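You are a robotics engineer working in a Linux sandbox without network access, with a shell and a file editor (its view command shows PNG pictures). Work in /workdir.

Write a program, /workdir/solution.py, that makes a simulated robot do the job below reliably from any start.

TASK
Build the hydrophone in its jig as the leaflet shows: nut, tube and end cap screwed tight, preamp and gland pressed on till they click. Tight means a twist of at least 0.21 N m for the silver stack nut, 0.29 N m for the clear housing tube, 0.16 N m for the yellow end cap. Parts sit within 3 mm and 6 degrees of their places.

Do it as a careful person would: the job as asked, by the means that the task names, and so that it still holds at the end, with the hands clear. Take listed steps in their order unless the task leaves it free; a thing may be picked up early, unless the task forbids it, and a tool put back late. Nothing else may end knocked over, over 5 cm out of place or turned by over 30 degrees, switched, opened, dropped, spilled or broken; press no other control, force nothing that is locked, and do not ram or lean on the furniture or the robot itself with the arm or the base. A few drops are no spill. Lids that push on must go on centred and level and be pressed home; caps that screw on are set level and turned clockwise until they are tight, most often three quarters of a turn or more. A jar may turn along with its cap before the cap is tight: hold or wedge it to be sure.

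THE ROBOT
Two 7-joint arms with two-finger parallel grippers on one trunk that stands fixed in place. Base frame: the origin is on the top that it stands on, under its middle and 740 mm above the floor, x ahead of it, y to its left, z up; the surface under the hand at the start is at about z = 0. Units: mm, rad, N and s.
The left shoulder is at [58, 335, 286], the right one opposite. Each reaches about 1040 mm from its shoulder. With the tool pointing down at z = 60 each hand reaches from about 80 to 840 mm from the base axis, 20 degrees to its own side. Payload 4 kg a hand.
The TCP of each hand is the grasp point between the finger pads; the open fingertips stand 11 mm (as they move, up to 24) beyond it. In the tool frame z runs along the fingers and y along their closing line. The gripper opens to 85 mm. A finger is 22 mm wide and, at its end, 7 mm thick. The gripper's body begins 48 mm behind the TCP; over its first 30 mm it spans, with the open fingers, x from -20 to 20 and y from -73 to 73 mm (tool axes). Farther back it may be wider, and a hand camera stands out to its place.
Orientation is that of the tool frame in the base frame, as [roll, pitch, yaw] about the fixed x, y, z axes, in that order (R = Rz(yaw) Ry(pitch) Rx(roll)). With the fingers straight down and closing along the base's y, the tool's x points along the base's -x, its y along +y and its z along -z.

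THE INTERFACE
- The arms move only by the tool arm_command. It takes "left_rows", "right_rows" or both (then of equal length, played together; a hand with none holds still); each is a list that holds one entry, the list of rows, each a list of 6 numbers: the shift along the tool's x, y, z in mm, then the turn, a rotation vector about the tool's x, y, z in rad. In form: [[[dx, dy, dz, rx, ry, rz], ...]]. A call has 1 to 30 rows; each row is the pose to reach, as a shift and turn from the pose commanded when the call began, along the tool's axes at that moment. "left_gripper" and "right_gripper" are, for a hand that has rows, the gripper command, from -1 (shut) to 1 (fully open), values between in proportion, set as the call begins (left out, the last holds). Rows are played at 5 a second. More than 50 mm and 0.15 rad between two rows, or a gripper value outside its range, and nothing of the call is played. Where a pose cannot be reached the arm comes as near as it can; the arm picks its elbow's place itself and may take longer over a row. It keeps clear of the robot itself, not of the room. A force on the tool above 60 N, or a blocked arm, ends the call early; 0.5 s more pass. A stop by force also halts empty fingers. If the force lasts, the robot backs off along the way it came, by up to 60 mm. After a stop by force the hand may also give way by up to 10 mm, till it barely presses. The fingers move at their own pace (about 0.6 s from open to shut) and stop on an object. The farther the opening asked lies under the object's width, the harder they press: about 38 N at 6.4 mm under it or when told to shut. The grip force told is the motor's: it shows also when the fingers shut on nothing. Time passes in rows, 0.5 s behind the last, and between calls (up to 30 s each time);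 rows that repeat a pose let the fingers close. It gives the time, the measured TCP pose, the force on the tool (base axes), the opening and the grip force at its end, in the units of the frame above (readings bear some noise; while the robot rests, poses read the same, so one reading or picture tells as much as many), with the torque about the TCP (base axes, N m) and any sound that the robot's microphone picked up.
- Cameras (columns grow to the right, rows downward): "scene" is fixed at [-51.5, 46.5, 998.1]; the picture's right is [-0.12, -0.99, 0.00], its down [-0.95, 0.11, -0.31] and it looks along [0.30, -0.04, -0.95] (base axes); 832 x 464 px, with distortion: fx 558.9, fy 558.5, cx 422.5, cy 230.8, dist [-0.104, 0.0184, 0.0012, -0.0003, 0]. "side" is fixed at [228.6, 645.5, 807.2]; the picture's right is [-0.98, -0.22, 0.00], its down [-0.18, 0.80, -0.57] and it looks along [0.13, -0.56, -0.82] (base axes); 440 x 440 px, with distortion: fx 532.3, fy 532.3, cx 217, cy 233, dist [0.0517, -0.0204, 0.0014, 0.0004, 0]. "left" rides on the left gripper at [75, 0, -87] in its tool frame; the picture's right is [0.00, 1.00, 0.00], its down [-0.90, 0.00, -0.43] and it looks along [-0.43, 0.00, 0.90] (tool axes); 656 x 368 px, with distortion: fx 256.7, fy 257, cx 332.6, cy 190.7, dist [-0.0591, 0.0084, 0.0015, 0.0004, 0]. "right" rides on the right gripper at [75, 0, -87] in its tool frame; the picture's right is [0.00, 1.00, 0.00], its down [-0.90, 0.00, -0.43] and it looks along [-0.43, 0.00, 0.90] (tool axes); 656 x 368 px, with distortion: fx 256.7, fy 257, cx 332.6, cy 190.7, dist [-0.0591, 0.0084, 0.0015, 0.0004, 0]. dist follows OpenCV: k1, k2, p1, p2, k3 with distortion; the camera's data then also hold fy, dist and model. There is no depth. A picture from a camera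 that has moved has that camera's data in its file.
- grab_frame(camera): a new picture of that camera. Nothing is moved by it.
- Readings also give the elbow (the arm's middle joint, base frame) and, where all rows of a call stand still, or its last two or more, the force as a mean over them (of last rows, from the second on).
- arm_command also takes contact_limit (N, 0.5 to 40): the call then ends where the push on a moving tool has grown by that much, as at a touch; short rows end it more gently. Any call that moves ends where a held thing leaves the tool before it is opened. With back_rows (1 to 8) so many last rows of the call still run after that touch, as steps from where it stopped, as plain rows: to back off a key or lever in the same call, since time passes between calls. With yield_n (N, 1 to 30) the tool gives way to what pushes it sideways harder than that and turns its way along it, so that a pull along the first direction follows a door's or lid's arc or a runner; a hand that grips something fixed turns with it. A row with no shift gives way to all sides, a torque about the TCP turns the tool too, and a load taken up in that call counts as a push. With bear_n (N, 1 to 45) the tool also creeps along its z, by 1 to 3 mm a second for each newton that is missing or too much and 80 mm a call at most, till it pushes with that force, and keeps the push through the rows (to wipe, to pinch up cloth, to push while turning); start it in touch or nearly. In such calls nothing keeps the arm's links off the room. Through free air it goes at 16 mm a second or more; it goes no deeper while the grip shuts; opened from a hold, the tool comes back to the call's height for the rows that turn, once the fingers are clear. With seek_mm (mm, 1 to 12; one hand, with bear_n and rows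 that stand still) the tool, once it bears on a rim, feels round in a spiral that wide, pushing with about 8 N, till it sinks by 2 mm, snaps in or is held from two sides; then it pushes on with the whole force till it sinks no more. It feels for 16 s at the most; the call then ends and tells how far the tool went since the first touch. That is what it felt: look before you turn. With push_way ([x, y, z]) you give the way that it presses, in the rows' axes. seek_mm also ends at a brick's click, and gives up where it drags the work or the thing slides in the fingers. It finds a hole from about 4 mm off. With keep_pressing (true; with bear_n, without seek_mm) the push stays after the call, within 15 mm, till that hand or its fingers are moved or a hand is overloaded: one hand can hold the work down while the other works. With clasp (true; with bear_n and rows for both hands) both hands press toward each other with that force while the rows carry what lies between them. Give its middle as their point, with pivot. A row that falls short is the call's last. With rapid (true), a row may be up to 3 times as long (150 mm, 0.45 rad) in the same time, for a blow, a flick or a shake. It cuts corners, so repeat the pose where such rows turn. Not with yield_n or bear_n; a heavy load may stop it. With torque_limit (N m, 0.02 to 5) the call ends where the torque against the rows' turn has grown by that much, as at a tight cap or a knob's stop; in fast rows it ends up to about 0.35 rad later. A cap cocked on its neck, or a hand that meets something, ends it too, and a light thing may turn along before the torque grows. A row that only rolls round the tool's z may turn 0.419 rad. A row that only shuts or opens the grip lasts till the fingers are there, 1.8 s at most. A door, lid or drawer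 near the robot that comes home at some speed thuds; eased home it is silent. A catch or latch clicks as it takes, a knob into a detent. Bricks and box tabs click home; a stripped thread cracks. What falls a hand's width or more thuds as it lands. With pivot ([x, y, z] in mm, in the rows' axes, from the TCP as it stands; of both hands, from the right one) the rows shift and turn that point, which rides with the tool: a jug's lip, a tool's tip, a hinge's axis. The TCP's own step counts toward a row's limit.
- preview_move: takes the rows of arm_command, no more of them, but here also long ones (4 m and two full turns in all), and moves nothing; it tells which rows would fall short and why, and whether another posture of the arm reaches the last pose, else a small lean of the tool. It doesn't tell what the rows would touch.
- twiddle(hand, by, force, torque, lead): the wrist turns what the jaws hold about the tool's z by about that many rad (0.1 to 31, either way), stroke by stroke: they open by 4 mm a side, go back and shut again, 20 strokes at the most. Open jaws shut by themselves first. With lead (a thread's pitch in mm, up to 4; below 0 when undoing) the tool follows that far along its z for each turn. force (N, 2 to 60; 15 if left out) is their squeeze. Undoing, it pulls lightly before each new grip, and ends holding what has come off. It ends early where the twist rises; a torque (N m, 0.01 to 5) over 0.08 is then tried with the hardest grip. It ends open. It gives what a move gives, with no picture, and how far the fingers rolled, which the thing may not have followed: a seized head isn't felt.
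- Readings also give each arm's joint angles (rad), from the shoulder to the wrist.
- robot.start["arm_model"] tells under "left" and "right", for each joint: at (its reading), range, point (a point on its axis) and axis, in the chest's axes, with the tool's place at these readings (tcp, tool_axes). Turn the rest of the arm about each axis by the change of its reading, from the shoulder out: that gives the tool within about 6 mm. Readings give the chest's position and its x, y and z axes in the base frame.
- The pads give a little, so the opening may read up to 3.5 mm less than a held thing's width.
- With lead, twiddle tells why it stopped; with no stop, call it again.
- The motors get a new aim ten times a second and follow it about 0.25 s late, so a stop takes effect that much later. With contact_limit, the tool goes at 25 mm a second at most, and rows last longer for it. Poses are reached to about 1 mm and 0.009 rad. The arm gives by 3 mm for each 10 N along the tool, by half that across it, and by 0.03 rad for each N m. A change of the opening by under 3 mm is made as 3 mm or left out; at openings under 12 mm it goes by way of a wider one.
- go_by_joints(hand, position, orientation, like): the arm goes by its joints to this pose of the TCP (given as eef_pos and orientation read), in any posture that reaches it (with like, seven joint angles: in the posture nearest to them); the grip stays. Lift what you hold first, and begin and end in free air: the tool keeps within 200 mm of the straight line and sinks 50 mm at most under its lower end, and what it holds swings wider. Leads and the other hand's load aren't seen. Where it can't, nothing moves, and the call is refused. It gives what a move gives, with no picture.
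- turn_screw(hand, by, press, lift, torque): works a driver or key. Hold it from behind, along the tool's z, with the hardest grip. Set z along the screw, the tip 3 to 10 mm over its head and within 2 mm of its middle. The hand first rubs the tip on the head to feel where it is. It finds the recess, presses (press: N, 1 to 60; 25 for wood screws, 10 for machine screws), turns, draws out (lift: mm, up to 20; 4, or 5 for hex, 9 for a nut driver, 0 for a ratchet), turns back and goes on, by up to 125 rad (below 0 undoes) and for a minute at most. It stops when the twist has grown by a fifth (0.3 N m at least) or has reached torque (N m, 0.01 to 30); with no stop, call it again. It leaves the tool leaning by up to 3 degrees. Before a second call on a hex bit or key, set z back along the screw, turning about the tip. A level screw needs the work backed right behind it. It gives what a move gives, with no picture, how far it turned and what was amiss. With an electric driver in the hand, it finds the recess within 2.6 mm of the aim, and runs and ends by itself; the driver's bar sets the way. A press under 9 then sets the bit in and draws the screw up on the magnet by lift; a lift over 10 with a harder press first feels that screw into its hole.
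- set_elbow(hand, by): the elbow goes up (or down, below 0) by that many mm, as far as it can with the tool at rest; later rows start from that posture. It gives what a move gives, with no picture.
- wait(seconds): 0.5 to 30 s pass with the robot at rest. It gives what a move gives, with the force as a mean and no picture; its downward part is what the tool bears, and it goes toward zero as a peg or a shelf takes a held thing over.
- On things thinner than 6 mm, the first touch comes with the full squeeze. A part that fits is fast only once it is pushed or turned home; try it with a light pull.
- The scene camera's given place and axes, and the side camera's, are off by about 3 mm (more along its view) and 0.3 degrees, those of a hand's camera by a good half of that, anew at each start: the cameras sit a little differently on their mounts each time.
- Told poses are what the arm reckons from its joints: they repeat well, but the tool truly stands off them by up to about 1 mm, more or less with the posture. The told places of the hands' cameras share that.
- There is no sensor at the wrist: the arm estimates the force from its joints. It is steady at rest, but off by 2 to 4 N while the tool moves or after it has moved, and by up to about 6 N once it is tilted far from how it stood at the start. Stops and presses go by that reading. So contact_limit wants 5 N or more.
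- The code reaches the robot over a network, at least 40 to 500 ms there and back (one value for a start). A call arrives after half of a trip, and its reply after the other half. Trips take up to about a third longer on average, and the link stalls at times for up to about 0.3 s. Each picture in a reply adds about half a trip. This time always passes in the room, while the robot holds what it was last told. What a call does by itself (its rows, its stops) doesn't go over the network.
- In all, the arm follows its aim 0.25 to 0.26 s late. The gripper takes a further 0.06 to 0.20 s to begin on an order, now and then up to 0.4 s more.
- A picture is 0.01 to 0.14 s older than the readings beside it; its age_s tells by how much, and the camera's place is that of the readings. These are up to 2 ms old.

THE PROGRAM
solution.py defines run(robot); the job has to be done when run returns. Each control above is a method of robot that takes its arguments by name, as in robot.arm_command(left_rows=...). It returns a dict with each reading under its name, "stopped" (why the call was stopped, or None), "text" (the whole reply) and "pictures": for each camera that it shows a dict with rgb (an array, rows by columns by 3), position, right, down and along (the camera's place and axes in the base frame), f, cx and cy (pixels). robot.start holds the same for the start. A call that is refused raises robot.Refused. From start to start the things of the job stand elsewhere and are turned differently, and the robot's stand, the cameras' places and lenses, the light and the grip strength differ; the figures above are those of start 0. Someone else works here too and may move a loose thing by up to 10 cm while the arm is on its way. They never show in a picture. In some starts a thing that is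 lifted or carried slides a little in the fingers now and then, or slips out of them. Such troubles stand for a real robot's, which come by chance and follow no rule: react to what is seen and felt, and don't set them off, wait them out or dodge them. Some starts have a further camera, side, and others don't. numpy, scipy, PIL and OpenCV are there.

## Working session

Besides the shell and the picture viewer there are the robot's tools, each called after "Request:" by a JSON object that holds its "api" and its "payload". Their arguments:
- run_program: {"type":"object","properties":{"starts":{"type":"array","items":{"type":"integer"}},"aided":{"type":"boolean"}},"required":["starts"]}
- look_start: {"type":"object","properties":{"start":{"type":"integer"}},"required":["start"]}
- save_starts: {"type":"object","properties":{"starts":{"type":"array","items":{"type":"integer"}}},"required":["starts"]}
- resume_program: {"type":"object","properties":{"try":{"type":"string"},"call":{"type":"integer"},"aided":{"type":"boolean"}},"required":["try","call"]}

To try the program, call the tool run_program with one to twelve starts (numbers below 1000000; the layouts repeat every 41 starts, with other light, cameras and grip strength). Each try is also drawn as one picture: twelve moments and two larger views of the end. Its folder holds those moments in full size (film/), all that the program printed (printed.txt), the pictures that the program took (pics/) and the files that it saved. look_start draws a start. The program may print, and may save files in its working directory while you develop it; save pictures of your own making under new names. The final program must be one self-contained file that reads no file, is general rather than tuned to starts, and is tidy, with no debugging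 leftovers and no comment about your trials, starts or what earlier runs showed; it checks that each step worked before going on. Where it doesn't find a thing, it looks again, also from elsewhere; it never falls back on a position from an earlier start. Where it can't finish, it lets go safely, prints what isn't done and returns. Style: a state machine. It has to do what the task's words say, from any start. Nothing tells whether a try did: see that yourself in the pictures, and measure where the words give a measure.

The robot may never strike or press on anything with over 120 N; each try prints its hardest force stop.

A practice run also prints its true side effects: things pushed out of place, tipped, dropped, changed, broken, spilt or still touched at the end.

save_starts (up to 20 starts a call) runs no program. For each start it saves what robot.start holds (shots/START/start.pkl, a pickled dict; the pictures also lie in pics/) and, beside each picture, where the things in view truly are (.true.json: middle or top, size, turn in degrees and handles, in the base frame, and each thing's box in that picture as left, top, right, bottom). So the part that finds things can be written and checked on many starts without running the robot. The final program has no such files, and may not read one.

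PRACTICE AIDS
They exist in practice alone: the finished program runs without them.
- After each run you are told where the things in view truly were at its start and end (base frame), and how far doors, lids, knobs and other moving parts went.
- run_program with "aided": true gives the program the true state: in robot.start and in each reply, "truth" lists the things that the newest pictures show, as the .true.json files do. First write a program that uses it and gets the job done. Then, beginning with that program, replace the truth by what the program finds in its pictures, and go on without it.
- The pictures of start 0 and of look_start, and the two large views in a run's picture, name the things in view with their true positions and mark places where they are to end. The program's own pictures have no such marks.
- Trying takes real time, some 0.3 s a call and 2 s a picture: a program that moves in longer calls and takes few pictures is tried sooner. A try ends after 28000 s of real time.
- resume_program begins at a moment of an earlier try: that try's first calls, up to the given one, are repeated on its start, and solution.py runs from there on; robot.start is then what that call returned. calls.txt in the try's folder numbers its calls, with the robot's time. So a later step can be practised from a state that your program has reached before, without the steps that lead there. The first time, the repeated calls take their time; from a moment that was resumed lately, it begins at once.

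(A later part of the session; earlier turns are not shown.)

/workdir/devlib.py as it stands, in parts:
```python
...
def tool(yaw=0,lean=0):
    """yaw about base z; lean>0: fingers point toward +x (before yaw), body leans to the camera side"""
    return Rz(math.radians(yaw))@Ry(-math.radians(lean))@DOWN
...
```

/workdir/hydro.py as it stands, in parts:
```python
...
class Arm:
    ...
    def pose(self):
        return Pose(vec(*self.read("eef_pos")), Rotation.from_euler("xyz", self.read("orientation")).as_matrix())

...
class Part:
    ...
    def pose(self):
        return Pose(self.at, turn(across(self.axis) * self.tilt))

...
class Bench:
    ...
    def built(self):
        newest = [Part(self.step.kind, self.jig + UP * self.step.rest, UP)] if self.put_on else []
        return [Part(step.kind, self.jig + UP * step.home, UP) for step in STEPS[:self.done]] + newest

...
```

Request:
{"api": "run_program", "payload": {"starts": [42,43,44,45,46,47,48,49,50,51], "aided": true}}

```text
start 42: the program ran to its end; ended at 934 s after 448 calls; force stops 0; side effects: hy tube is still touched; picture: runs/027_start42/film.png
truly, at the start (base frame, mm): red seal ring middle [395.0, 80.0, 20.0], turned -88.0 degrees; blue insulating sleeve middle [255.0, 82.0, 32.0], turned -92.0 degrees; cream piezo ring middle [310.0, 130.0, 21.0], turned -94.0 degrees; copper contact ring middle [235.0, -145.0, 20.0], turned -85.0 degrees; cream piezo ring middle [310.0, 200.0, 21.0], turned -89.0 degrees; copper contact ring middle [235.0, -215.0, 20.0], turned -89.0 degrees; cream piezo ring middle [235.0, 130.0, 21.0], turned -89.0 degrees; copper contact ring middle [310.0, -145.0, 20.0], turned -90.0 degrees; cream piezo ring middle [235.0, 200.0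, 21.0], turned -94.0 degrees; brass tail weight middle [310.0, -215.0, 16.0], turned -92.0 degrees; silver stack nut middle [166.0, -241.0, 16.0], turned -61.0 degrees; green preamp can middle [200.0, -293.0, 18.0], turned 91.0 degrees; clear housing tube middle [485.0, 192.0, 33.0], turned -76.0 degrees; yellow end cap middle [370.0, -317.0, 19.0], turned 98.0 degrees; black cable gland middle [427.0, -187.0, 18.0], turned -138.0 degrees; hydrophone leaflet middle [593.0, -60.0, 133.0], turned -92.0 degrees
truly, at the end (base frame, mm): red seal ring middle [305.0, -41.0, 22.0], turned -86.0 degrees; blue insulating sleeve middle [306.0, -41.0, 57.0], turned -87.0 degrees; cream piezo ring middle [306.0, -40.0, 38.0], turned -97.0 degrees; copper contact ring middle [306.0, -41.0, 57.0], turned -86.0 degrees; cream piezo ring middle [306.0, -41.0, 63.0], turned -108.0 degrees; copper contact ring middle [306.0, -42.0, 70.0], turned -92.0 degrees; cream piezo ring middle [306.0, -41.0, 51.0], turned -106.0 degrees; copper contact ring middle [306.0, -41.0, 44.0], turned -75.0 degrees; cream piezo ring middle [306.0, -41.0, 76.0], turned -98.0 degrees; brass tail weight middle [305.0, -41.0, 87.0], turned -67.0 degrees; silver stack nut middle [305.0, -41.0, 101.0], turned 69.0 degrees; green preamp can middle [305.0, -41.0, 118.0], turned 91.0 degrees; clear housing tube middle [263.0, -300.0, 137.0], turned -28.0 degrees; yellow end cap middle [370.0, -317.0, 19.0], turned 98.0 degrees; black cable gland middle [427.0, -187.0, 18.0], turned -138.0 degrees; hydrophone foot middle [305.0, -41.0, 66.0], turned -90.0 degrees
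FIT: there is no way on with the housing tube
STAGE: there is no way on with the housing tube
STAGE: there is no way on with the housing tube
STAGE: there is no way on with the housing tube
STAGE: there is no way on with the housing tube
STAGE: there is no way on with the housing tube
Not done: housing tube, end cap, cable gland.
sim 934 real 1213 cpu 99 MB 312

start 43: the program ran to its end; ended at 1280 s after 692 calls; force stops 0; side effects: hy tube on the floor; picture: runs/027_start43/film.png
truly, at the start (base frame, mm): red seal ring middle [445.0, 130.0, 20.0], turned -88.0 degrees; blue insulating sleeve middle [319.0, 339.0, 23.0], turned -160.0 degrees; cream piezo ring middle [360.0, 180.0, 21.0], turned -94.0 degrees; copper contact ring middle [285.0, -95.0, 20.0], turned -85.0 degrees; cream piezo ring middle [360.0, 250.0, 21.0], turned -89.0 degrees; copper contact ring middle [285.0, -165.0, 20.0], turned -89.0 degrees; cream piezo ring middle [285.0, 180.0, 21.0], turned -89.0 degrees; copper contact ring middle [360.0, -95.0, 20.0], turned -90.0 degrees; cream piezo ring middle [285.0, 250.0, 21.0], turned -94.0 degrees; brass tail weight middle [360.0, -225.0, 16.0], turned 31.0 degrees; silver stack nut middle [147.0, -221.0, 7.0], turned -43.0 degrees; green preamp can middle [293.0, -287.0, 18.0], turned -76.0 degrees; clear housing tube middle [456.0, 318.0, 35.0], turned 57.0 degrees; yellow end cap middle [450.0, -110.0, 19.0], turned -85.0 degrees; black cable gland middle [431.0, -266.0, 19.0], turned 137.0 degrees; hydrophone leaflet middle [646.0, -14.0, 133.0], turned -90.0 degrees
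truly, at the end (base frame, mm): red seal ring middle [354.0, 9.0, 22.0], turned -89.0 degrees; cream piezo ring middle [355.0, 10.0, 38.0], turned -88.0 degrees; copper contact ring middle [355.0, 9.0, 57.0], turned -75.0 degrees; cream piezo ring middle [355.0, 10.0, 63.0], turned -106.0 degrees; copper contact ring middle [355.0, 9.0, 70.0], turned -77.0 degrees; cream piezo ring middle [355.0, 9.0, 51.0], turned -105.0 degrees; copper contact ring middle [355.0, 9.0, 44.0], turned -75.0 degrees; cream piezo ring middle [355.0, 10.0, 76.0], turned -97.0 degrees; brass tail weight middle [355.0, 9.0, 87.0], turned 26.0 degrees; silver stack nut middle [355.0, 10.0, 101.0], turned -44.0 degrees; green preamp can middle [355.0, 10.0, 118.0], turned -77.0 degrees; clear housing tube middle [-96.0, 560.0, -713.0], turned 52.0 degrees; yellow end cap middle [450.0, -110.0, 19.0], turned -85.0 degrees; black cable gland middle [425.0, -272.0, 19.0], turned -136.0 degrees
FIT: the stack nut has swung in the fingers
LOOK: the housing tube is not where it was seen
SEARCH: the housing tube is nowhere to be seen
SEARCH: the housing tube is nowhere to be seen
SEARCH: the housing tube is nowhere to be seen
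SEARCH: the housing tube is nowhere to be seen
SEARCH: the housing tube is nowhere to be seen
Not done: housing tube, end cap, cable gland.
sim 1280 real 1593 cpu 175 MB 314

start 44: the program ran to its end; ended at 995 s after 456 calls; force stops 0; side effects: hy tube is still touched; picture: runs/027_start44/film.png
truly, at the start (base frame, mm): red seal ring middle [395.0, 80.0, 20.0], turned -88.0 degrees; blue insulating sleeve middle [168.0, 185.0, 32.0], turned 143.0 degrees; cream piezo ring middle [310.0, 130.0, 21.0], turned -94.0 degrees; copper contact ring middle [235.0, -145.0, 20.0], turned -85.0 degrees; cream piezo ring middle [310.0, 200.0, 21.0], turned -89.0 degrees; copper contact ring middle [235.0, -215.0, 20.0], turned -89.0 degrees; cream piezo ring middle [235.0, 130.0, 21.0], turned -89.0 degrees; copper contact ring middle [310.0, -145.0, 20.0], turned -90.0 degrees; cream piezo ring middle [235.0, 200.0, 21.0], turned -94.0 degrees; brass tail weight middle [272.0, -302.0, 16.0], turned -117.0 degrees; silver stack nut middle [184.0, -254.0, 16.0], turned 86.0 degrees; green preamp can middle [323.0, -402.0, 9.0], turned 94.0 degrees; clear housing tube middle [373.0, 290.0, 32.0], turned 62.0 degrees; yellow end cap middle [425.0, -82.0, 19.0], turned 16.0 degrees; black cable gland middle [424.0, -185.0, 19.0], turned 56.0 degrees; hydrophone leaflet middle [588.0, -13.0, 133.0], turned -89.0 degrees
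truly, at the end (base frame, mm): red seal ring middle [305.0, -39.0, 22.0], turned -107.0 degrees; blue insulating sleeve middle [305.0, -40.0, 57.0], turned 145.0 degrees; cream piezo ring middle [305.0, -40.0, 38.0], turned -103.0 degrees; copper contact ring middle [305.0, -40.0, 57.0], turned -86.0 degrees; cream piezo ring middle [306.0, -40.0, 63.0], turned -107.0 degrees; copper contact ring middle [306.0, -40.0, 70.0], turned -91.0 degrees; cream piezo ring middle [305.0, -40.0, 51.0], turned -103.0 degrees; copper contact ring middle [305.0, -41.0, 44.0], turned -72.0 degrees; cream piezo ring middle [306.0, -40.0, 76.0], turned -96.0 degrees; brass tail weight middle [305.0, -40.0, 87.0], turned -120.0 degrees; silver stack nut middle [305.0, -39.0, 101.0], turned -165.0 degrees; green preamp can middle [305.0, -39.0, 118.0], turned 34.0 degrees; clear housing tube middle [264.0, -300.0, 137.0], turned 7.0 degrees; yellow end cap middle [425.0, -82.0, 19.0], turned 16.0 degrees; black cable gland middle [417.0, -180.0, 19.0], turned 141.0 degrees; hydrophone foot middle [305.0, -39.0, 66.0], turned -90.0 degrees
FIT: there is no way on with the housing tube
STAGE: there is no way on with the housing tube
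STAGE: there is no way on with the housing tube
STAGE: there is no way on with the housing tube
STAGE: there is no way on with the housing tube
STAGE: there is no way on with the housing tube
Not done: housing tube, end cap, cable gland.
sim 995 real 1326 cpu 100 MB 312

start 45: the program ran to its end; ended at 1545 s after 647 calls; force stops 0; side effects: none; picture: runs/027_start45/film.png
truly, at the start (base frame, mm): red seal ring middle [445.0, 130.0, 20.0], turned -88.0 degrees; blue insulating sleeve middle [268.0, 296.0, 32.0], turned -56.0 degrees; cream piezo ring middle [360.0, 180.0, 21.0], turned -94.0 degrees; copper contact ring middle [285.0, -95.0, 20.0], turned -85.0 degrees; cream piezo ring middle [360.0, 250.0, 21.0], turned -89.0 degrees; copper contact ring middle [285.0, -165.0, 20.0], turned -89.0 degrees; cream piezo ring middle [285.0, 180.0, 21.0], turned -89.0 degrees; copper contact ring middle [360.0, -95.0, 20.0], turned -90.0 degrees; cream piezo ring middle [285.0, 250.0, 21.0], turned -94.0 degrees; brass tail weight middle [323.0, -344.0, 7.0], turned 13.0 degrees; silver stack nut middle [89.0, -179.0, 7.0], turned -103.0 degrees; green preamp can middle [202.0, -311.0, 9.0], turned -18.0 degrees; clear housing tube middle [412.0, 339.0, 27.0], turned -176.0 degrees; yellow end cap middle [450.0, -110.0, 19.0], turned -85.0 degrees; black cable gland middle [409.0, -51.0, 19.0], turned -16.0 degrees; hydrophone foot middle [355.0, 10.0, 66.0], turned -90.0 degrees
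truly, at the end (base frame, mm): red seal ring middle [355.0, 11.0, 21.0], turned -90.0 degrees; blue insulating sleeve middle [356.0, 11.0, 57.0], turned -59.0 degrees; cream piezo ring middle [356.0, 11.0, 51.0], turned 167.0 degrees; copper contact ring middle [356.0, 11.0, 57.0], turned -85.0 degrees; cream piezo ring middle [356.0, 11.0, 63.0], turned -106.0 degrees; copper contact ring middle [356.0, 10.0, 70.0], turned -91.0 degrees; cream piezo ring middle [355.0, 11.0, 38.0], turned -89.0 degrees; copper contact ring middle [356.0, 11.0, 44.0], turned -77.0 degrees; cream piezo ring middle [356.0, 11.0, 76.0], turned -97.0 degrees; brass tail weight middle [356.0, 10.0, 87.0], turned 9.0 degrees; silver stack nut middle [355.0, 10.0, 101.0], turned 3.0 degrees; green preamp can middle [355.0, 10.0, 118.0], turned -19.0 degrees; clear housing tube middle [355.0, 10.0, 80.0], turned 171.0 degrees; yellow end cap middle [355.0, 10.0, 136.0], turned -70.0 degrees; black cable gland middle [355.0, 10.0, 157.0], turned -84.0 degrees
PICK: stopped in row 6 (left hand): the held thing left the tool; the commanded pose is now the measured one
FIT: the piezo ring has swung in the fingers
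PICK: stopped in row 5 (right hand): the held thing left the tool; the commanded pose is now the measured one
The hydrophone is built.
sim 1545 real 1753 cpu 95 MB 321

start 46: the program ran to its end; ended at 769 s after 358 calls; force stops 0; side effects: none; picture: runs/027_start46/film.png
truly, at the start (base frame, mm): red seal ring middle [445.0, 80.0, 20.0], turned -88.0 degrees; blue insulating sleeve middle [398.0, 312.0, 23.0], turned -127.0 degrees; cream piezo ring middle [360.0, 130.0, 21.0], turned -94.0 degrees; copper contact ring middle [285.0, -145.0, 20.0], turned -85.0 degrees; cream piezo ring middle [360.0, 200.0, 21.0], turned -89.0 degrees; copper contact ring middle [285.0, -215.0, 20.0], turned -89.0 degrees; cream piezo ring middle [285.0, 130.0, 21.0], turned -89.0 degrees; copper contact ring middle [360.0, -145.0, 20.0], turned -90.0 degrees; cream piezo ring middle [285.0, 200.0, 21.0], turned -94.0 degrees; brass tail weight middle [373.0, -229.0, 16.0], turned 142.0 degrees; silver stack nut middle [226.0, -237.0, 16.0], turned 4.0 degrees; green preamp can middle [362.0, -337.0, 18.0], turned 120.0 degrees; clear housing tube middle [484.0, 176.0, 35.0], turned -113.0 degrees; yellow end cap middle [478.0, -328.0, 19.0], turned -104.0 degrees; black cable gland middle [419.0, -147.0, 18.0], turned -140.0 degrees; hydrophone foot middle [355.0, -40.0, 66.0], turned -90.0 degrees
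truly, at the end (base frame, mm): red seal ring middle [356.0, -39.0, 29.0], turned -135.0 degrees; blue insulating sleeve middle [355.0, -40.0, 57.0], turned -128.0 degrees; cream piezo ring middle [356.0, -40.0, 38.0], turned -89.0 degrees; copper contact ring middle [355.0, -40.0, 45.0], turned -90.0 degrees; cream piezo ring middle [355.0, -40.0, 64.0], turned -89.0 degrees; copper contact ring middle [356.0, -40.0, 58.0], turned -83.0 degrees; cream piezo ring middle [356.0, -40.0, 51.0], turned -105.0 degrees; copper contact ring middle [368.0, -137.0, 27.0], turned -45.0 degrees; cream piezo ring middle [285.0, 200.0, 21.0], turned -94.0 degrees; brass tail weight middle [373.0, -229.0, 16.0], turned 142.0 degrees; silver stack nut middle [226.0, -237.0, 16.0], turned 4.0 degrees; green preamp can middle [362.0, -337.0, 18.0], turned 120.0 degrees; clear housing tube middle [484.0, 176.0, 35.0], turned -113.0 degrees; yellow end cap middle [478.0, -328.0, 19.0], turned -104.0 degrees; black cable gland middle [419.0, -147.0, 18.0], turned -140.0 degrees; hydrophone foot middle [355.0, -40.0, 66.0], turned -90.0 degrees
PICK: stopped in row 6 (left hand): the held thing left the tool; the commanded pose is now the measured one
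FIT: the seal ring has swung in the fingers
PICK: stopped in row 6 (right hand): the held thing left the tool; the commanded pose is now the measured one
PICK: the fingers did not get the contact ring
PICK: no hand gets at the contact ring
PICK: no hand gets at the contact ring
PICK: no hand gets at the contact ring
PICK: no hand gets at the contact ring
PICK: no hand gets at the contact ring
PICK: no hand gets at the contact ring
PICK: no hand gets at the contact ring
Not done: contact ring, piezo ring, tail weight, stack nut, preamp, housing tube, end cap, cable gland.
sim 769 real 2238 cpu 1414 MB 314

start 47: the program ran to its end; ended at 1925 s after 870 calls; force stops 0; side effects: hy gland is still touched; picture: runs/027_start47/film.png
truly, at the start (base frame, mm): red seal ring middle [445.0, 130.0, 20.0], turned -88.0 degrees; blue insulating sleeve middle [391.0, 340.0, 23.0], turned -60.0 degrees; cream piezo ring middle [360.0, 180.0, 21.0], turned -94.0 degrees; copper contact ring middle [285.0, -95.0, 20.0], turned -85.0 degrees; cream piezo ring middle [360.0, 250.0, 21.0], turned -89.0 degrees; copper contact ring middle [285.0, -165.0, 20.0], turned -89.0 degrees; cream piezo ring middle [285.0, 180.0, 21.0], turned -89.0 degrees; copper contact ring middle [360.0, -95.0, 20.0], turned -90.0 degrees; cream piezo ring middle [285.0, 250.0, 21.0], turned -94.0 degrees; brass tail weight middle [219.0, -202.0, 16.0], turned 130.0 degrees; silver stack nut middle [361.0, -201.0, 16.0], turned 115.0 degrees; green preamp can middle [216.0, -324.0, 9.0], turned 115.0 degrees; clear housing tube middle [445.0, -6.0, 36.0], turned 77.0 degrees; yellow end cap middle [468.0, -339.0, 10.0], turned -96.0 degrees; black cable gland middle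 [421.0, 68.0, 19.0], turned -144.0 degrees; hydrophone leaflet middle [635.0, -9.0, 133.0], turned -88.0 degrees
truly, at the end (base frame, mm): red seal ring middle [355.0, 11.0, 21.0], turned -94.0 degrees; cream piezo ring middle [356.0, 10.0, 38.0], turned -103.0 degrees; copper contact ring middle [356.0, 10.0, 57.0], turned -75.0 degrees; cream piezo ring middle [356.0, 10.0, 63.0], turned -108.0 degrees; copper contact ring middle [356.0, 9.0, 70.0], turned -78.0 degrees; cream piezo ring middle [356.0, 10.0, 51.0], turned -104.0 degrees; copper contact ring middle [356.0, 10.0, 44.0], turned -73.0 degrees; cream piezo ring middle [356.0, 10.0, 76.0], turned -99.0 degrees; brass tail weight middle [356.0, 9.0, 87.0], turned 124.0 degrees; green preamp can middle [355.0, 10.0, 118.0], turned 118.0 degrees; clear housing tube middle [355.0, 10.0, 80.0], turned -156.0 degrees; yellow end cap middle [355.0, 10.0, 136.0], turned -96.0 degrees; black cable gland middle [355.0, 10.0, 177.0], turned -63.0 degrees; hydrophone foot middle [355.0, 10.0, 66.0], turned -91.0 degrees; hydrophone kit board middle [365.0, 10.0, 12.0], turned -90.0 degrees; hydrophone leaflet middle [635.0, -9.0, 133.0], turned -88.0 degrees
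LOOK: the housing tube is not where it was seen
SEARCH: the housing tube is nowhere to be seen
FIT: the housing tube is not in the hand as it was taken
FIT: the cable gland has swung in the fingers
FIT: the cable gland is not in the hand as it was taken
FIT: the cable gland has swung in the fingers
FIT: the cable gland is not in the hand as it was taken
FIT: the cable gland is not in the hand as it was taken
FIT: the cable gland has swung in the fingers
Not done: cable gland.
sim 1925 real 2077 cpu 152 MB 330

start 48: the program ran to its end; ended at 1320 s after 564 calls; force stops 0; side effects: none; picture: runs/027_start48/film.png
truly, at the start (base frame, mm): red seal ring middle [395.0, 180.0, 20.0], turned -88.0 degrees; blue insulating sleeve middle [277.0, 184.0, 32.0], turned 87.0 degrees; cream piezo ring middle [310.0, 230.0, 21.0], turned -94.0 degrees; copper contact ring middle [235.0, -45.0, 20.0], turned -85.0 degrees; cream piezo ring middle [310.0, 300.0, 21.0], turned -89.0 degrees; copper contact ring middle [235.0, -115.0, 20.0], turned -89.0 degrees; cream piezo ring middle [235.0, 230.0, 21.0], turned -89.0 degrees; copper contact ring middle [310.0, -45.0, 20.0], turned -90.0 degrees; cream piezo ring middle [235.0, 300.0, 21.0], turned -94.0 degrees; brass tail weight middle [338.0, -308.0, 7.0], turned 127.0 degrees; silver stack nut middle [195.0, -213.0, 16.0], turned -50.0 degrees; green preamp can middle [92.0, -171.0, 9.0], turned 161.0 degrees; clear housing tube middle [439.0, 336.0, 36.0], turned 32.0 degrees; yellow end cap middle [402.0, 99.0, 19.0], turned 80.0 degrees; black cable gland middle [427.0, -203.0, 19.0], turned 139.0 degrees; hydrophone leaflet middle [585.0, 60.0, 133.0], turned -90.0 degrees
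truly, at the end (base frame, mm): red seal ring middle [305.0, 60.0, 21.0], turned -90.0 degrees; blue insulating sleeve middle [305.0, 60.0, 57.0], turned 75.0 degrees; cream piezo ring middle [305.0, 59.0, 38.0], turned -97.0 degrees; copper contact ring middle [305.0, 59.0, 57.0], turned -87.0 degrees; cream piezo ring middle [305.0, 59.0, 64.0], turned -151.0 degrees; copper contact ring middle [305.0, 59.0, 70.0], turned -92.0 degrees; cream piezo ring middle [305.0, 60.0, 51.0], turned -91.0 degrees; copper contact ring middle [305.0, 60.0, 44.0], turned -103.0 degrees; cream piezo ring middle [305.0, 60.0, 76.0], turned -96.0 degrees; brass tail weight middle [304.0, 60.0, 87.0], turned 123.0 degrees; silver stack nut middle [305.0, 60.0, 101.0], turned 70.0 degrees; green preamp can middle [305.0, 60.0, 118.0], turned 176.0 degrees; clear housing tube middle [305.0, 60.0, 80.0], turned -165.0 degrees; yellow end cap middle [305.0, 60.0, 136.0], turned 76.0 degrees; black cable gland middle [305.0, 60.0, 157.0], turned -127.0 degrees
FIT: there is no way on with the housing tube
FIT: the housing tube is not in the hand as it was taken
The hydrophone is built.
sim 1320 real 1643 cpu 92 MB 311

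start 49: the program ran to its end; ended at 975 s after 423 calls; force stops 0; side effects: none; picture: runs/027_start49/film.png
truly, at the start (base frame, mm): red seal ring middle [395.0, 30.0, 20.0], turned -88.0 degrees; blue insulating sleeve middle [348.0, -23.0, 32.0], turned 173.0 degrees; cream piezo ring middle [310.0, 80.0, 21.0], turned -94.0 degrees; copper contact ring middle [235.0, -195.0, 20.0], turned -85.0 degrees; cream piezo ring middle [310.0, 150.0, 21.0], turned -89.0 degrees; copper contact ring middle [235.0, -265.0, 20.0], turned -89.0 degrees; cream piezo ring middle [235.0, 80.0, 21.0], turned -89.0 degrees; copper contact ring middle [310.0, -195.0, 20.0], turned -90.0 degrees; cream piezo ring middle [235.0, 150.0, 21.0], turned -94.0 degrees; brass tail weight middle [252.0, -347.0, 16.0], turned 168.0 degrees; silver stack nut middle [288.0, -452.0, 7.0], turned -173.0 degrees; green preamp can middle [195.0, -319.0, 18.0], turned 14.0 degrees; clear housing tube middle [367.0, 240.0, 32.0], turned 91.0 degrees; yellow end cap middle [400.0, -132.0, 19.0], turned -114.0 degrees; black cable gland middle [397.0, -406.0, 9.0], turned -92.0 degrees; hydrophone leaflet middle [592.0, -87.0, 133.0], turned -92.0 degrees
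truly, at the end (base frame, mm): red seal ring middle [305.0, -90.0, 22.0], turned -89.0 degrees; blue insulating sleeve middle [306.0, -90.0, 57.0], turned 169.0 degrees; cream piezo ring middle [306.0, -90.0, 38.0], turned -97.0 degrees; copper contact ring middle [306.0, -90.0, 57.0], turned -84.0 degrees; cream piezo ring middle [306.0, -90.0, 51.0], turned -105.0 degrees; copper contact ring middle [306.0, -90.0, 70.0], turned -89.0 degrees; cream piezo ring middle [305.0, -90.0, 76.0], turned -89.0 degrees; copper contact ring middle [306.0, -90.0, 44.0], turned -75.0 degrees; cream piezo ring middle [306.0, -90.0, 64.0], turned -108.0 degrees; brass tail weight middle [306.0, -90.0, 87.0], turned -162.0 degrees; silver stack nut middle [288.0, -452.0, 7.0], turned -173.0 degrees; green preamp can middle [195.0, -319.0, 18.0], turned 14.0 degrees; clear housing tube middle [372.0, 240.0, 32.0], turned 33.0 degrees; yellow end cap middle [400.0, -132.0, 19.0], turned -114.0 degrees; black cable gland middle [397.0, -406.0, 9.0], turned -92.0 degrees; hydrophone foot middle [305.0, -90.0, 66.0], turned -90.0 degrees
LOOK: the piezo ring is not where it was seen
LOOK: the stack nut is not where it was seen
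LOOK: the stack nut is not where it was seen
LOOK: the stack nut is not where it was seen
LOOK: the stack nut is not where it was seen
LOOK: the stack nut is not where it was seen
LOOK: the stack nut is not where it was seen
Not done: stack nut, preamp, housing tube, end cap, cable gland.
sim 974 real 864 cpu 139 MB 315

start 50: the program ran to its end; ended at 1238 s after 608 calls; force stops 0; side effects: none; picture: runs/027_start50/film.png
truly, at the start (base frame, mm): red seal ring middle [395.0, 130.0, 20.0], turned -88.0 degrees; blue insulating sleeve middle [297.0, 77.0, 32.0], turned 17.0 degrees; cream piezo ring middle [310.0, 180.0, 21.0], turned -94.0 degrees; copper contact ring middle [235.0, -95.0, 20.0], turned -85.0 degrees; cream piezo ring middle [310.0, 250.0, 21.0], turned -89.0 degrees; copper contact ring middle [235.0, -165.0, 20.0], turned -89.0 degrees; cream piezo ring middle [235.0, 180.0, 21.0], turned -89.0 degrees; copper contact ring middle [310.0, -95.0, 20.0], turned -90.0 degrees; cream piezo ring middle [235.0, 250.0, 21.0], turned -94.0 degrees; brass tail weight middle [336.0, -202.0, 16.0], turned -55.0 degrees; silver stack nut middle [168.0, -266.0, 16.0], turned 139.0 degrees; green preamp can middle [254.0, -361.0, 9.0], turned 47.0 degrees; clear housing tube middle [389.0, 314.0, 35.0], turned 130.0 degrees; yellow end cap middle [407.0, -23.0, 19.0], turned 119.0 degrees; black cable gland middle [434.0, -233.0, 18.0], turned -89.0 degrees; hydrophone leaflet middle [585.0, -8.0, 133.0], turned -89.0 degrees
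truly, at the end (base frame, mm): red seal ring middle [306.0, 10.0, 22.0], turned -89.0 degrees; cream piezo ring middle [307.0, 10.0, 38.0], turned -89.0 degrees; copper contact ring middle [306.0, 10.0, 57.0], turned -90.0 degrees; cream piezo ring middle [306.0, 9.0, 63.0], turned -107.0 degrees; copper contact ring middle [306.0, 9.0, 70.0], turned -91.0 degrees; cream piezo ring middle [306.0, 9.0, 51.0], turned -90.0 degrees; copper contact ring middle [306.0, 10.0, 44.0], turned -75.0 degrees; cream piezo ring middle [306.0, 10.0, 76.0], turned -96.0 degrees; brass tail weight middle [306.0, 9.0, 87.0], turned -59.0 degrees; silver stack nut middle [305.0, 10.0, 101.0], turned -109.0 degrees; green preamp can middle [305.0, 10.0, 118.0], turned 76.0 degrees; clear housing tube middle [366.0, 273.0, 65.0], turned 100.0 degrees; yellow end cap middle [407.0, -23.0, 19.0], turned 119.0 degrees; black cable gland middle [434.0, -233.0, 18.0], turned -89.0 degrees; hydrophone foot middle [305.0, 10.0, 66.0], turned -90.0 degrees; hydrophone kit board middle [315.0, 10.0, 12.0], turned -90.0 degrees
STAGE: stopped in row 5 (left hand): the held thing left the tool; the commanded pose is now the measured one
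SEARCH: the housing tube is nowhere to be seen
LOOK: the housing tube is not where it was seen
SEARCH: the housing tube is nowhere to be seen
PICK: the housing tube has moved
LOOK: the housing tube is not where it was seen
Not done: housing tube, end cap, cable gland.
sim 1238 real 1476 cpu 159 MB 318

start 51: the program ran to its end; ended at 1496 s after 609 calls; force stops 0; side effects: none; picture: runs/027_start51/film.png
truly, at the start (base frame, mm): red seal ring middle [445.0, 80.0, 20.0], turned -88.0 degrees; blue insulating sleeve middle [242.0, 167.0, 32.0], turned -29.0 degrees; cream piezo ring middle [360.0, 130.0, 21.0], turned -94.0 degrees; copper contact ring middle [285.0, -145.0, 20.0], turned -85.0 degrees; cream piezo ring middle [360.0, 200.0, 21.0], turned -89.0 degrees; copper contact ring middle [285.0, -215.0, 20.0], turned -89.0 degrees; cream piezo ring middle [285.0, 130.0, 21.0], turned -89.0 degrees; copper contact ring middle [360.0, -145.0, 20.0], turned -90.0 degrees; cream piezo ring middle [285.0, 200.0, 21.0], turned -94.0 degrees; brass tail weight middle [401.0, -246.0, 16.0], turned -176.0 degrees; silver stack nut middle [193.0, -198.0, 7.0], turned -96.0 degrees; green preamp can middle [204.0, -390.0, 9.0], turned 107.0 degrees; clear housing tube middle [505.0, 256.0, 36.0], turned 65.0 degrees; yellow end cap middle [421.0, -360.0, 15.0], turned -133.0 degrees; black cable gland middle [429.0, -70.0, 19.0], turned -107.0 degrees; hydrophone leaflet middle [636.0, -35.0, 133.0], turned -88.0 degrees
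truly, at the end (base frame, mm): red seal ring middle [354.0, -41.0, 21.0], turned -88.0 degrees; cream piezo ring middle [355.0, -40.0, 38.0], turned -89.0 degrees; copper contact ring middle [356.0, -40.0, 57.0], turned -91.0 degrees; cream piezo ring middle [356.0, -41.0, 63.0], turned -124.0 degrees; copper contact ring middle [356.0, -40.0, 70.0], turned -94.0 degrees; cream piezo ring middle [356.0, -40.0, 51.0], turned -107.0 degrees; copper contact ring middle [356.0, -40.0, 44.0], turned -76.0 degrees; cream piezo ring middle [356.0, -41.0, 76.0], turned -130.0 degrees; brass tail weight middle [355.0, -41.0, 87.0], turned 177.0 degrees; silver stack nut middle [355.0, -40.0, 101.0], turned -10.0 degrees; green preamp can middle [355.0, -40.0, 118.0], turned 62.0 degrees; clear housing tube middle [355.0, -40.0, 80.0], turned -136.0 degrees; yellow end cap middle [355.0, -40.0, 136.0], turned -135.0 degrees; black cable gland middle [469.0, -109.0, 19.0], turned -105.0 degrees
LOOK: the cable gland is not where it was seen
LOOK: the cable gland is not where it was seen
LOOK: the cable gland is not where it was seen
LOOK: the left hand finds no place to look from
LOOK: the left hand finds no place to look from
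LOOK: the left hand finds no place to look from
Not done: cable gland.
sim 1494 real 1694 cpu 117 MB 323
```

```bash
cd /workdir
cat > lg.sh <<'E'
#!/bin/sh
# lg.sh run fromstep [n]
awk -v s="$2" 'f==0 && $3=="CHOOSE" && $4>=s {f=1} f' /workdir/runs/$1/log.txt | sed -e 's/ joints allow a turn about the tool.s z of: \[[^]]*\]//' -e 's/; the commanded pose.*//' -e 's/  */ /g' -e 's/the force on the tool changed by as much as was asked/touch/' | cut -c1-${4:-230} | head -${3:-60}
E
chmod +x lg.sh; ./lg.sh 027_start45 9 130 250
```

```text
[360 632] CHOOSE 9 r cpu 67
[360 632] LOOK 9 r cpu 67
[366 638] take_stock pream 0.60; tail weight [ 322.7 -344.2 6.8] ax [0. 0. 1.] true [323.0, -344.0, 7.0] tilt 0 err [-0.3 -0.2 -0.2] 0.57
[366 638] PICK 9 r cpu 68
[370 641] find_again shift [ 0.3 -0.4 -0. ] true [323.0, -344.0, 7.0] tilt 0 err [-0. -0.6 -0.3] sc 0.66
[374 650] FIT 9 r cpu 68
[377 655] find_held change [-0.3 -0.4 1. ] 0.9deg true [356.0, 11.0, 141.0] tilt 0 err [-1.2 0.2 -1. ] sc 0.58
[377 655] find_rod [355.1 10.8 -0. ] change [ 0.3 0.3 -0. ]
[379 663] arm_command {} p [355.9, 10.1, 105.3] F [0.3, -0.4, 0.9] Mz -0.08 w 36.8 q7 -1.403 | right stopped in row 30 (right hand): touch
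[381 666] CHECK 9 r cpu 69
[384 668] find_on_work tail weight [354.8 10.7 86.4] ax [0. 0. 1.] true [356.0, 10.0, 87.0] tilt 0 err [-1.2 0.7 -0.6] sc 0.53
[384 668] CHOOSE 10 r cpu 69
[384 668] LOOK 10 l cpu 69
[397 690] take_stock stack nut [ 89.4 -178.1 7.1] ax [0. 0. 1.] true [89.0, -179.0, 7.0] tilt 0 err [0.4 0.9 0.1] 0.56
[397 690] PICK 10 l cpu 71
[403 700] find_again shift [-0. -0. -0.] true [89.0, -179.0, 7.0] tilt 0 err [0.4 0.9 0.1] sc 0.63
[407 710] FIT 10 l cpu 71
[410 714] find_held change [-0.2 0.1 -0.3] 0.9deg true [355.0, 10.0, 142.0] tilt 2 err [-0.2 0.7 0. ] sc 0.40
[410 714] find_rod [355.1 10.8 -0. ] change [ 0.5 -0. -0. ]
[412 720] arm_command {} p [355.0, 11.1, 126.6] F [-2.0, -1.1, 0.0] Mz -0.02 w 28.1 q7 -0.131 | left stopped in row 21 (left hand): touch
[413 722] SCREW 10 l cpu 72
[415 757] twiddle {'by': 8} p [356.4, 10.9, 126.5] F [-1.1, 0.5, 1.0] Mz -0.02 w 42.0 q7 1.262 | fingers rolled: 7.994 strokes: 4
[417 793] twiddle {'by': 8} p [355.2, 10.9, 125.6] F [-0.7, 2.1, 1.8] Mz 0.0 w 42.0 q7 2.658 | fingers rolled: 7.994 strokes: 4
[419 797] set_elbow {'by': 46.25245502072789} p [354.4, 10.8, 124.5] F [-2.8, 0.4, 0.1] Mz -0.19 w 44.9 q7 2.532 | 
[420 841] twiddle {'by': 8} p [355.2, 10.8, 124.0] F [-2.6, -0.8, 2.7] Mz -0.07 w 42.0 q7 0.986 | fingers rolled: 7.994 strokes: 4
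[422 877] twiddle {'by': 8} p [355.0, 10.5, 122.1] F [-1.6, 0.6, 1.4] Mz -0.09 w 42.0 q7 2.37 | fingers rolled: 7.994 strokes: 4
[424 922] twiddle {'by': 8} p [354.9, 10.9, 121.5] F [-1.4, 0.5, -0.6] Mz -0.18 w 42.0 q7 0.895 | fingers rolled: 7.994 strokes: 4
[426 950] twiddle {'by': 8} p [354.8, 11.0, 120.9] F [-1.1, 1.1, 0.3] Mz -0.05 w 41.5 q7 0.696 | fingers rolled: 2.67 strokes: 4 stopped: the twist at the wrist rose to the torque asked for
[428 966] twiddle {'by': 8} p [355.2, 10.7, 120.8] F [-0.1, 2.6, 1.4] Mz -0.09 w 41.5 q7 1.546 | fingers rolled: 0.855 strokes: 2 stopped: the twist at the wrist rose to the torque asked for
[430 968] CHECK 10 l cpu 72
[433 970] find_on_work stack nut [354.7 10.7 100.9] ax [ 0.01 -0. 1. ] true [355.0, 10.0, 101.0] tilt 0 err [-0.3 0.7 -0.1] sc 0.58
[433 970] CHOOSE 11 l cpu 72
[433 970] LOOK 11 l cpu 73
[439 978] take_stock preamp [ 201.4 -310.4 9. ] ax [0. 0. 1.] true [202.0, -311.0, 9.0] tilt 0 err [-0.6 0.6 0. ] 0.53
[439 978] PICK 11 l cpu 74
[445 988] find_again shift [ 0. -0. -0.] true [202.0, -311.0, 9.0] tilt 0 err [-0.6 0.6 0. ] sc 0.36
[449 998] FIT 11 l cpu 74
[454 1006] find_held change [-0.6 -0.1 0.1] 0.4deg true [356.0, 10.0, 143.0] tilt 0 err [-0.6 1. 0.2] sc 0.34
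[454 1006] find_rod [354.9 11.2 0. ] change [0.2 0.4 0. ]
[456 1010] arm_command {} p [354.8, 10.8, 144.0] F [-1.5, 0.4, -2.3] Mz 0.03 w 34.0 q7 0.675 | left stopped in row 11 (left hand): touch
[457 1013] arm_command {'bear_n': 20} p [354.8, 10.4, 133.9] F [-6.1, 4.9, 19.0] Mz 0.21 w 34.0 q7 0.661 | left heard: snap
[461 1018] CHECK 11 l cpu 75
[464 1020] find_on_work preamp [354.9 10.8 117.9] ax [0. 0. 1.] true [355.0, 10.0, 118.0] tilt 1 err [-0.1 0.8 -0.1] sc 0.54
[464 1020] CHOOSE 12 l cpu 75
[464 1020] LOOK 12 l cpu 75
[470 1029] take_stock housing tube [411.8 338.8 27.4] ax [-1. -0.06 -0.02] true [412.0, 339.0, 27.0] tilt 91 err [-0.2 -0.2 0.4] 0.52
[470 1029] PICK 12 l cpu 77
[474 1034] find_again shift [-0.2 0.4 0. ] true [412.0, 339.0, 27.0] tilt 91 err [-0.3 0.2 0.4] sc 0.43
[478 1044] STAGE 12 l cpu 77
[481 1048] find_held change [-0.3 0.1 -0.2] 0.5deg true [165.0, 21.0, 109.0] tilt 90 err [0. 0.7 0.6] sc 0.28
[484 1056] arm_command {} p [168.9, 37.6, 37.6] F [-3.0, 0.3, -0.5] Mz 0.12 w 52.8 q7 0.023 | left stopped in row 9 (left hand): touch
[486 1060] CHOOSE 12 l cpu 78
[486 1060] LOOK 12 r cpu 78
[494 1079] set_elbow {'by': 63.55043967590632} p [161.4, -57.2, 130.2] F [0.4, -0.3, -1.4] Mz -0.11 w 85.2 q7 1.07 | 
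[495 1079] take_stock housing tube [162.3 21.5 27.5] ax [ 0.26 0.96 -0.02] true [162.0, 21.0, 27.0] tilt 91 err [0.3 0.5 0.5] 0.32
[495 1079] PICK 12 r cpu 80
[499 1084] find_again shift [-0.5 0.1 0. ] true [162.0, 21.0, 27.0] tilt 91 err [-0.2 0.6 0.5] sc 0.42
[503 1095] STAGE 12 r cpu 80
[506 1100] find_held change [ 0.1 -0. 0. ] 0.4deg true [465.0, 260.0, 137.0] tilt 0 err [-0.1 1.1 0.4] sc 0.21
[509 1108] arm_command {} p [459.4, 261.5, 86.3] F [0.1, -2.3, 1.0] Mz 0.17 w 52.4 q7 -1.74 | right stopped in row 9 (right hand): touch
[511 1111] CHOOSE 12 r cpu 81
[511 1111] LOOK 12 l cpu 81
[519 1124] take_stock housing tube [464.6 260.4 65.1] ax [0. 0. 1.] true [465.0, 260.0, 65.0] tilt 0 err [-0.4 0.4 0.1] 0.32
[519 1124] PICK 12 l cpu 84
[523 1130] find_again shift [-0.1 0.3 0. ] true [465.0, 260.0, 65.0] tilt 0 err [-0.5 0.7 0.1] sc 0.31
[527 1139] FIT 12 l cpu 84
[530 1143] find_held change [0.4 0.1 0.8] 0.2deg true [356.0, 11.0, 196.0] tilt 0 err [-0.7 0.2 -0.2] sc 0.23
[530 1143] find_rod [354.9 10.8 -0. ] change [ 0.2 0. -0. ]
[533 1158] arm_command {} p [355.2, 11.0, 130.2] F [-1.6, 0.7, 1.2] Mz 0.19 w 52.4 q7 -2.334 | left stopped in row 30 (left hand): touch
[534 1160] SCREW 12 l cpu 85
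[536 1186] twiddle {'by': 8} p [355.1, 10.5, 128.8] F [-0.2, 0.5, -0.4] Mz -0.18 w 66.0 q7 2.251 | fingers rolled: 7.994 strokes: 3
[538 1190] set_elbow {'by': 79.70669488255248} p [354.5, 11.1, 127.8] F [-0.2, 1.5, 0.5] Mz -0.11 w 69.1 q7 2.611 | 
[539 1233] twiddle {'by': 8} p [355.3, 10.8, 126.8] F [-1.9, 1.5, 0.3] Mz 0.02 w 65.5 q7 1.087 | fingers rolled: 7.994 strokes: 4
[541 1260] twiddle {'by': 8} p [354.9, 10.5, 126.0] F [-1.7, 0.6, 0.3] Mz -0.08 w 65.5 q7 0.843 | fingers rolled: 2.496 strokes: 4 stopped: the twist at the wrist rose to the torque asked for
[543 1273] twiddle {'by': 8} p [354.9, 10.5, 125.9] F [-1.0, 1.2, -0.2] Mz -0.07 w 66.0 q7 0.866 | fingers rolled: 0.017 strokes: 2 stopped: the twist at the wrist rose to the torque asked for
[545 1276] CHECK 12 l cpu 85
[548 1278] find_on_work housing tube [354.7 10.7 79.4] ax [0. 0.01 1. ] true [355.0, 10.0, 80.0] tilt 0 err [-0.3 0.7 -0.6] sc 0.38
[548 1278] CHOOSE 13 l cpu 86
[548 1278] LOOK 13 r cpu 86
[557 1293] take_stock end cap [ 449.7 -109.3 18.9] ax [0. 0. 1.] true [450.0, -110.0, 19.0] tilt 0 err [-0.3 0.7 -0.1] 0.66; cable 0.34
[557 1293] PICK 13 r cpu 88
[561 1297] find_again shift [ 0.2 0. -0. ] true [450.0, -110.0, 19.0] tilt 0 err [-0.1 0.7 -0.1] sc 0.77
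[565 1306] FIT 13 r cpu 88
[568 1310] find_held change [-0.2 -0.2 -0.6] 0.2deg true [354.0, 10.0, 159.0] tilt 0 err [ 0.3 0.7 -0.3] sc 0.63
[568 1310] find_rod [354.9 10.4 -0. ] change [ 0.1 -0.1 -0. ]
[570 1314] arm_command {} p [355.0, 9.9, 153.6] F [-0.4, -0.2, 1.5] Mz -0.08 w 57.1 q7 -1.531 | right stopped in row 12 (right hand): touch
[571 1316] SCREW 13 r cpu 89
[573 1351] twiddle {'by': 8} p [354.5, 10.5, 151.3] F [0.9, 0.9, 1.5] Mz -0.14 w 71.2 q7 -3.067 | fingers rolled: 7.994 strokes: 4
[575 1399] twiddle {'by': 8} p [355.0, 10.4, 150.2] F [-0.1, 1.3, -0.4] Mz -0.06 w 71.5 q7 -0.892 | fingers rolled: 7.994 strokes: 4
[577 1426] twiddle {'by': 8} p [355.7, 10.8, 150.2] F [0.7, -0.7, 0.4] Mz -0.08 w 72.0 q7 -0.63 | fingers rolled: 2.635 strokes: 4 stopped: the twist at the wrist rose to the torque asked for
[579 1439] twiddle {'by': 8} p [355.0, 10.6, 150.2] F [0.9, 1.0, 0.0] Mz -0.13 w 72.0 q7 -0.703 | fingers rolled: 0.035 strokes: 2 stopped: the twist at the wrist rose to the torque asked for
[581 1441] CHECK 13 r cpu 89
[584 1442] find_on_work end cap [354.8 10.6 136.3] ax [-0.01 0. 1. ] true [355.0, 10.0, 136.0] tilt 0 err [-0.2 0.6 0.3] sc 0.79
[584 1442] CHOOSE 14 r cpu 89
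[584 1442] LOOK 14 r cpu 89
[590 1451] take_stock cable gland [409.3 -49.6 18.3] ax [ 0.97 -0.26 0.02] true [409.0, -50.0, 18.0] tilt 90 err [0.3 0.4 0.3] 0.38
[590 1451] PICK 14 r cpu 91
[594 1458] find_again shift [-0.3 -0.2 0. ] true [409.0, -50.0, 18.0] tilt 90 err [0. 0.3 0.3] sc 0.48
[598 1467] STAGE 14 r cpu 92
[601 1470] find_held change [ 0.2 -0.1 -0.6] 3.6deg true [465.0, -70.0, 91.0] tilt 91 err [-0. 0. 0.8] sc 0.36
[604 1478] arm_command {} p [464.4, -80.0, 35.6] F [1.4, -0.3, 1.8] Mz -0.02 w 18.4 q7 -1.084 | right stopped in row 8 (right hand): touch
[606 1481] CHOOSE 14 r cpu 92
[606 1481] LOOK 14 r cpu 92
[612 1489] take_stock cable gland [464.4 -67.7 18.6] ax [ 0.02 -1. 0.02] true [465.0, -68.0, 19.0] tilt 90 err [-0.6 0.3 -0.4] 0.36
[612 1489] PICK 14 r cpu 93
[616 1492] find_again shift [ 0.2 -0. -0. ] true [465.0, -68.0, 19.0] tilt 90 err [-0.4 0.3 -0.4] sc 0.48
[620 1502] FIT 14 r cpu 94
[624 1510] find_held change [0.1 0.3 0.4] 8.1deg true [355.0, 9.0, 178.0] tilt 2 err [-0.8 1.6 -0.1] sc 0.15
[624 1510] find_rod [355. 10.7 -0. ] change [ 0.2 0.2 -0. ]
[626 1515] arm_command {} p [359.7, -6.0, 162.3] F [1.7, -2.0, 0.8] Mz -0.31 w 18.8 q7 0.047 | right stopped in row 11 (right hand): touch
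[627 1518] arm_command {'bear_n': 22} p [359.5, -6.0, 158.8] F [2.4, -3.6, 21.5] Mz -0.04 w 18.8 q7 0.052 | right
[631 1522] CHECK 14 r cpu 94
[634 1526] find_on_work cable gland [354.7 10.3 158.3] ax [ 0. -0.01 1. ] true [355.0, 10.0, 158.0] tilt 0 err [-0.3 0.3 0.3] sc 0.53
[634 1526] PRESS 14 r cpu 95
[638 1532] arm_command {} p [355.6, 10.5, 201.6] F [-0.4, 0.2, 1.6] Mz -0.06 w 0.0 q7 -1.682 | right stopped in row 9 (right hand): touch
[639 1536] arm_command {'bear_n': 30.799999999999997} p [356.1, 10.9, 200.3] F [-4.6, -4.3, 32.3] Mz -0.07 w 0.0 q7 -1.682 | right heard: snap
[642 1539] CHECK 14 r cpu 95
[645 1541] find_on_work cable gland [355.1 10.4 156.8] ax [ 0. -0.01 1. ] true [355.0, 10.0, 157.0] tilt 0 err [ 0.1 0.4 -0.2] sc 0.40
[645 1541] CHOOSE 15 r cpu 95
[645 1541] LEAVE 15 r cpu 95
```

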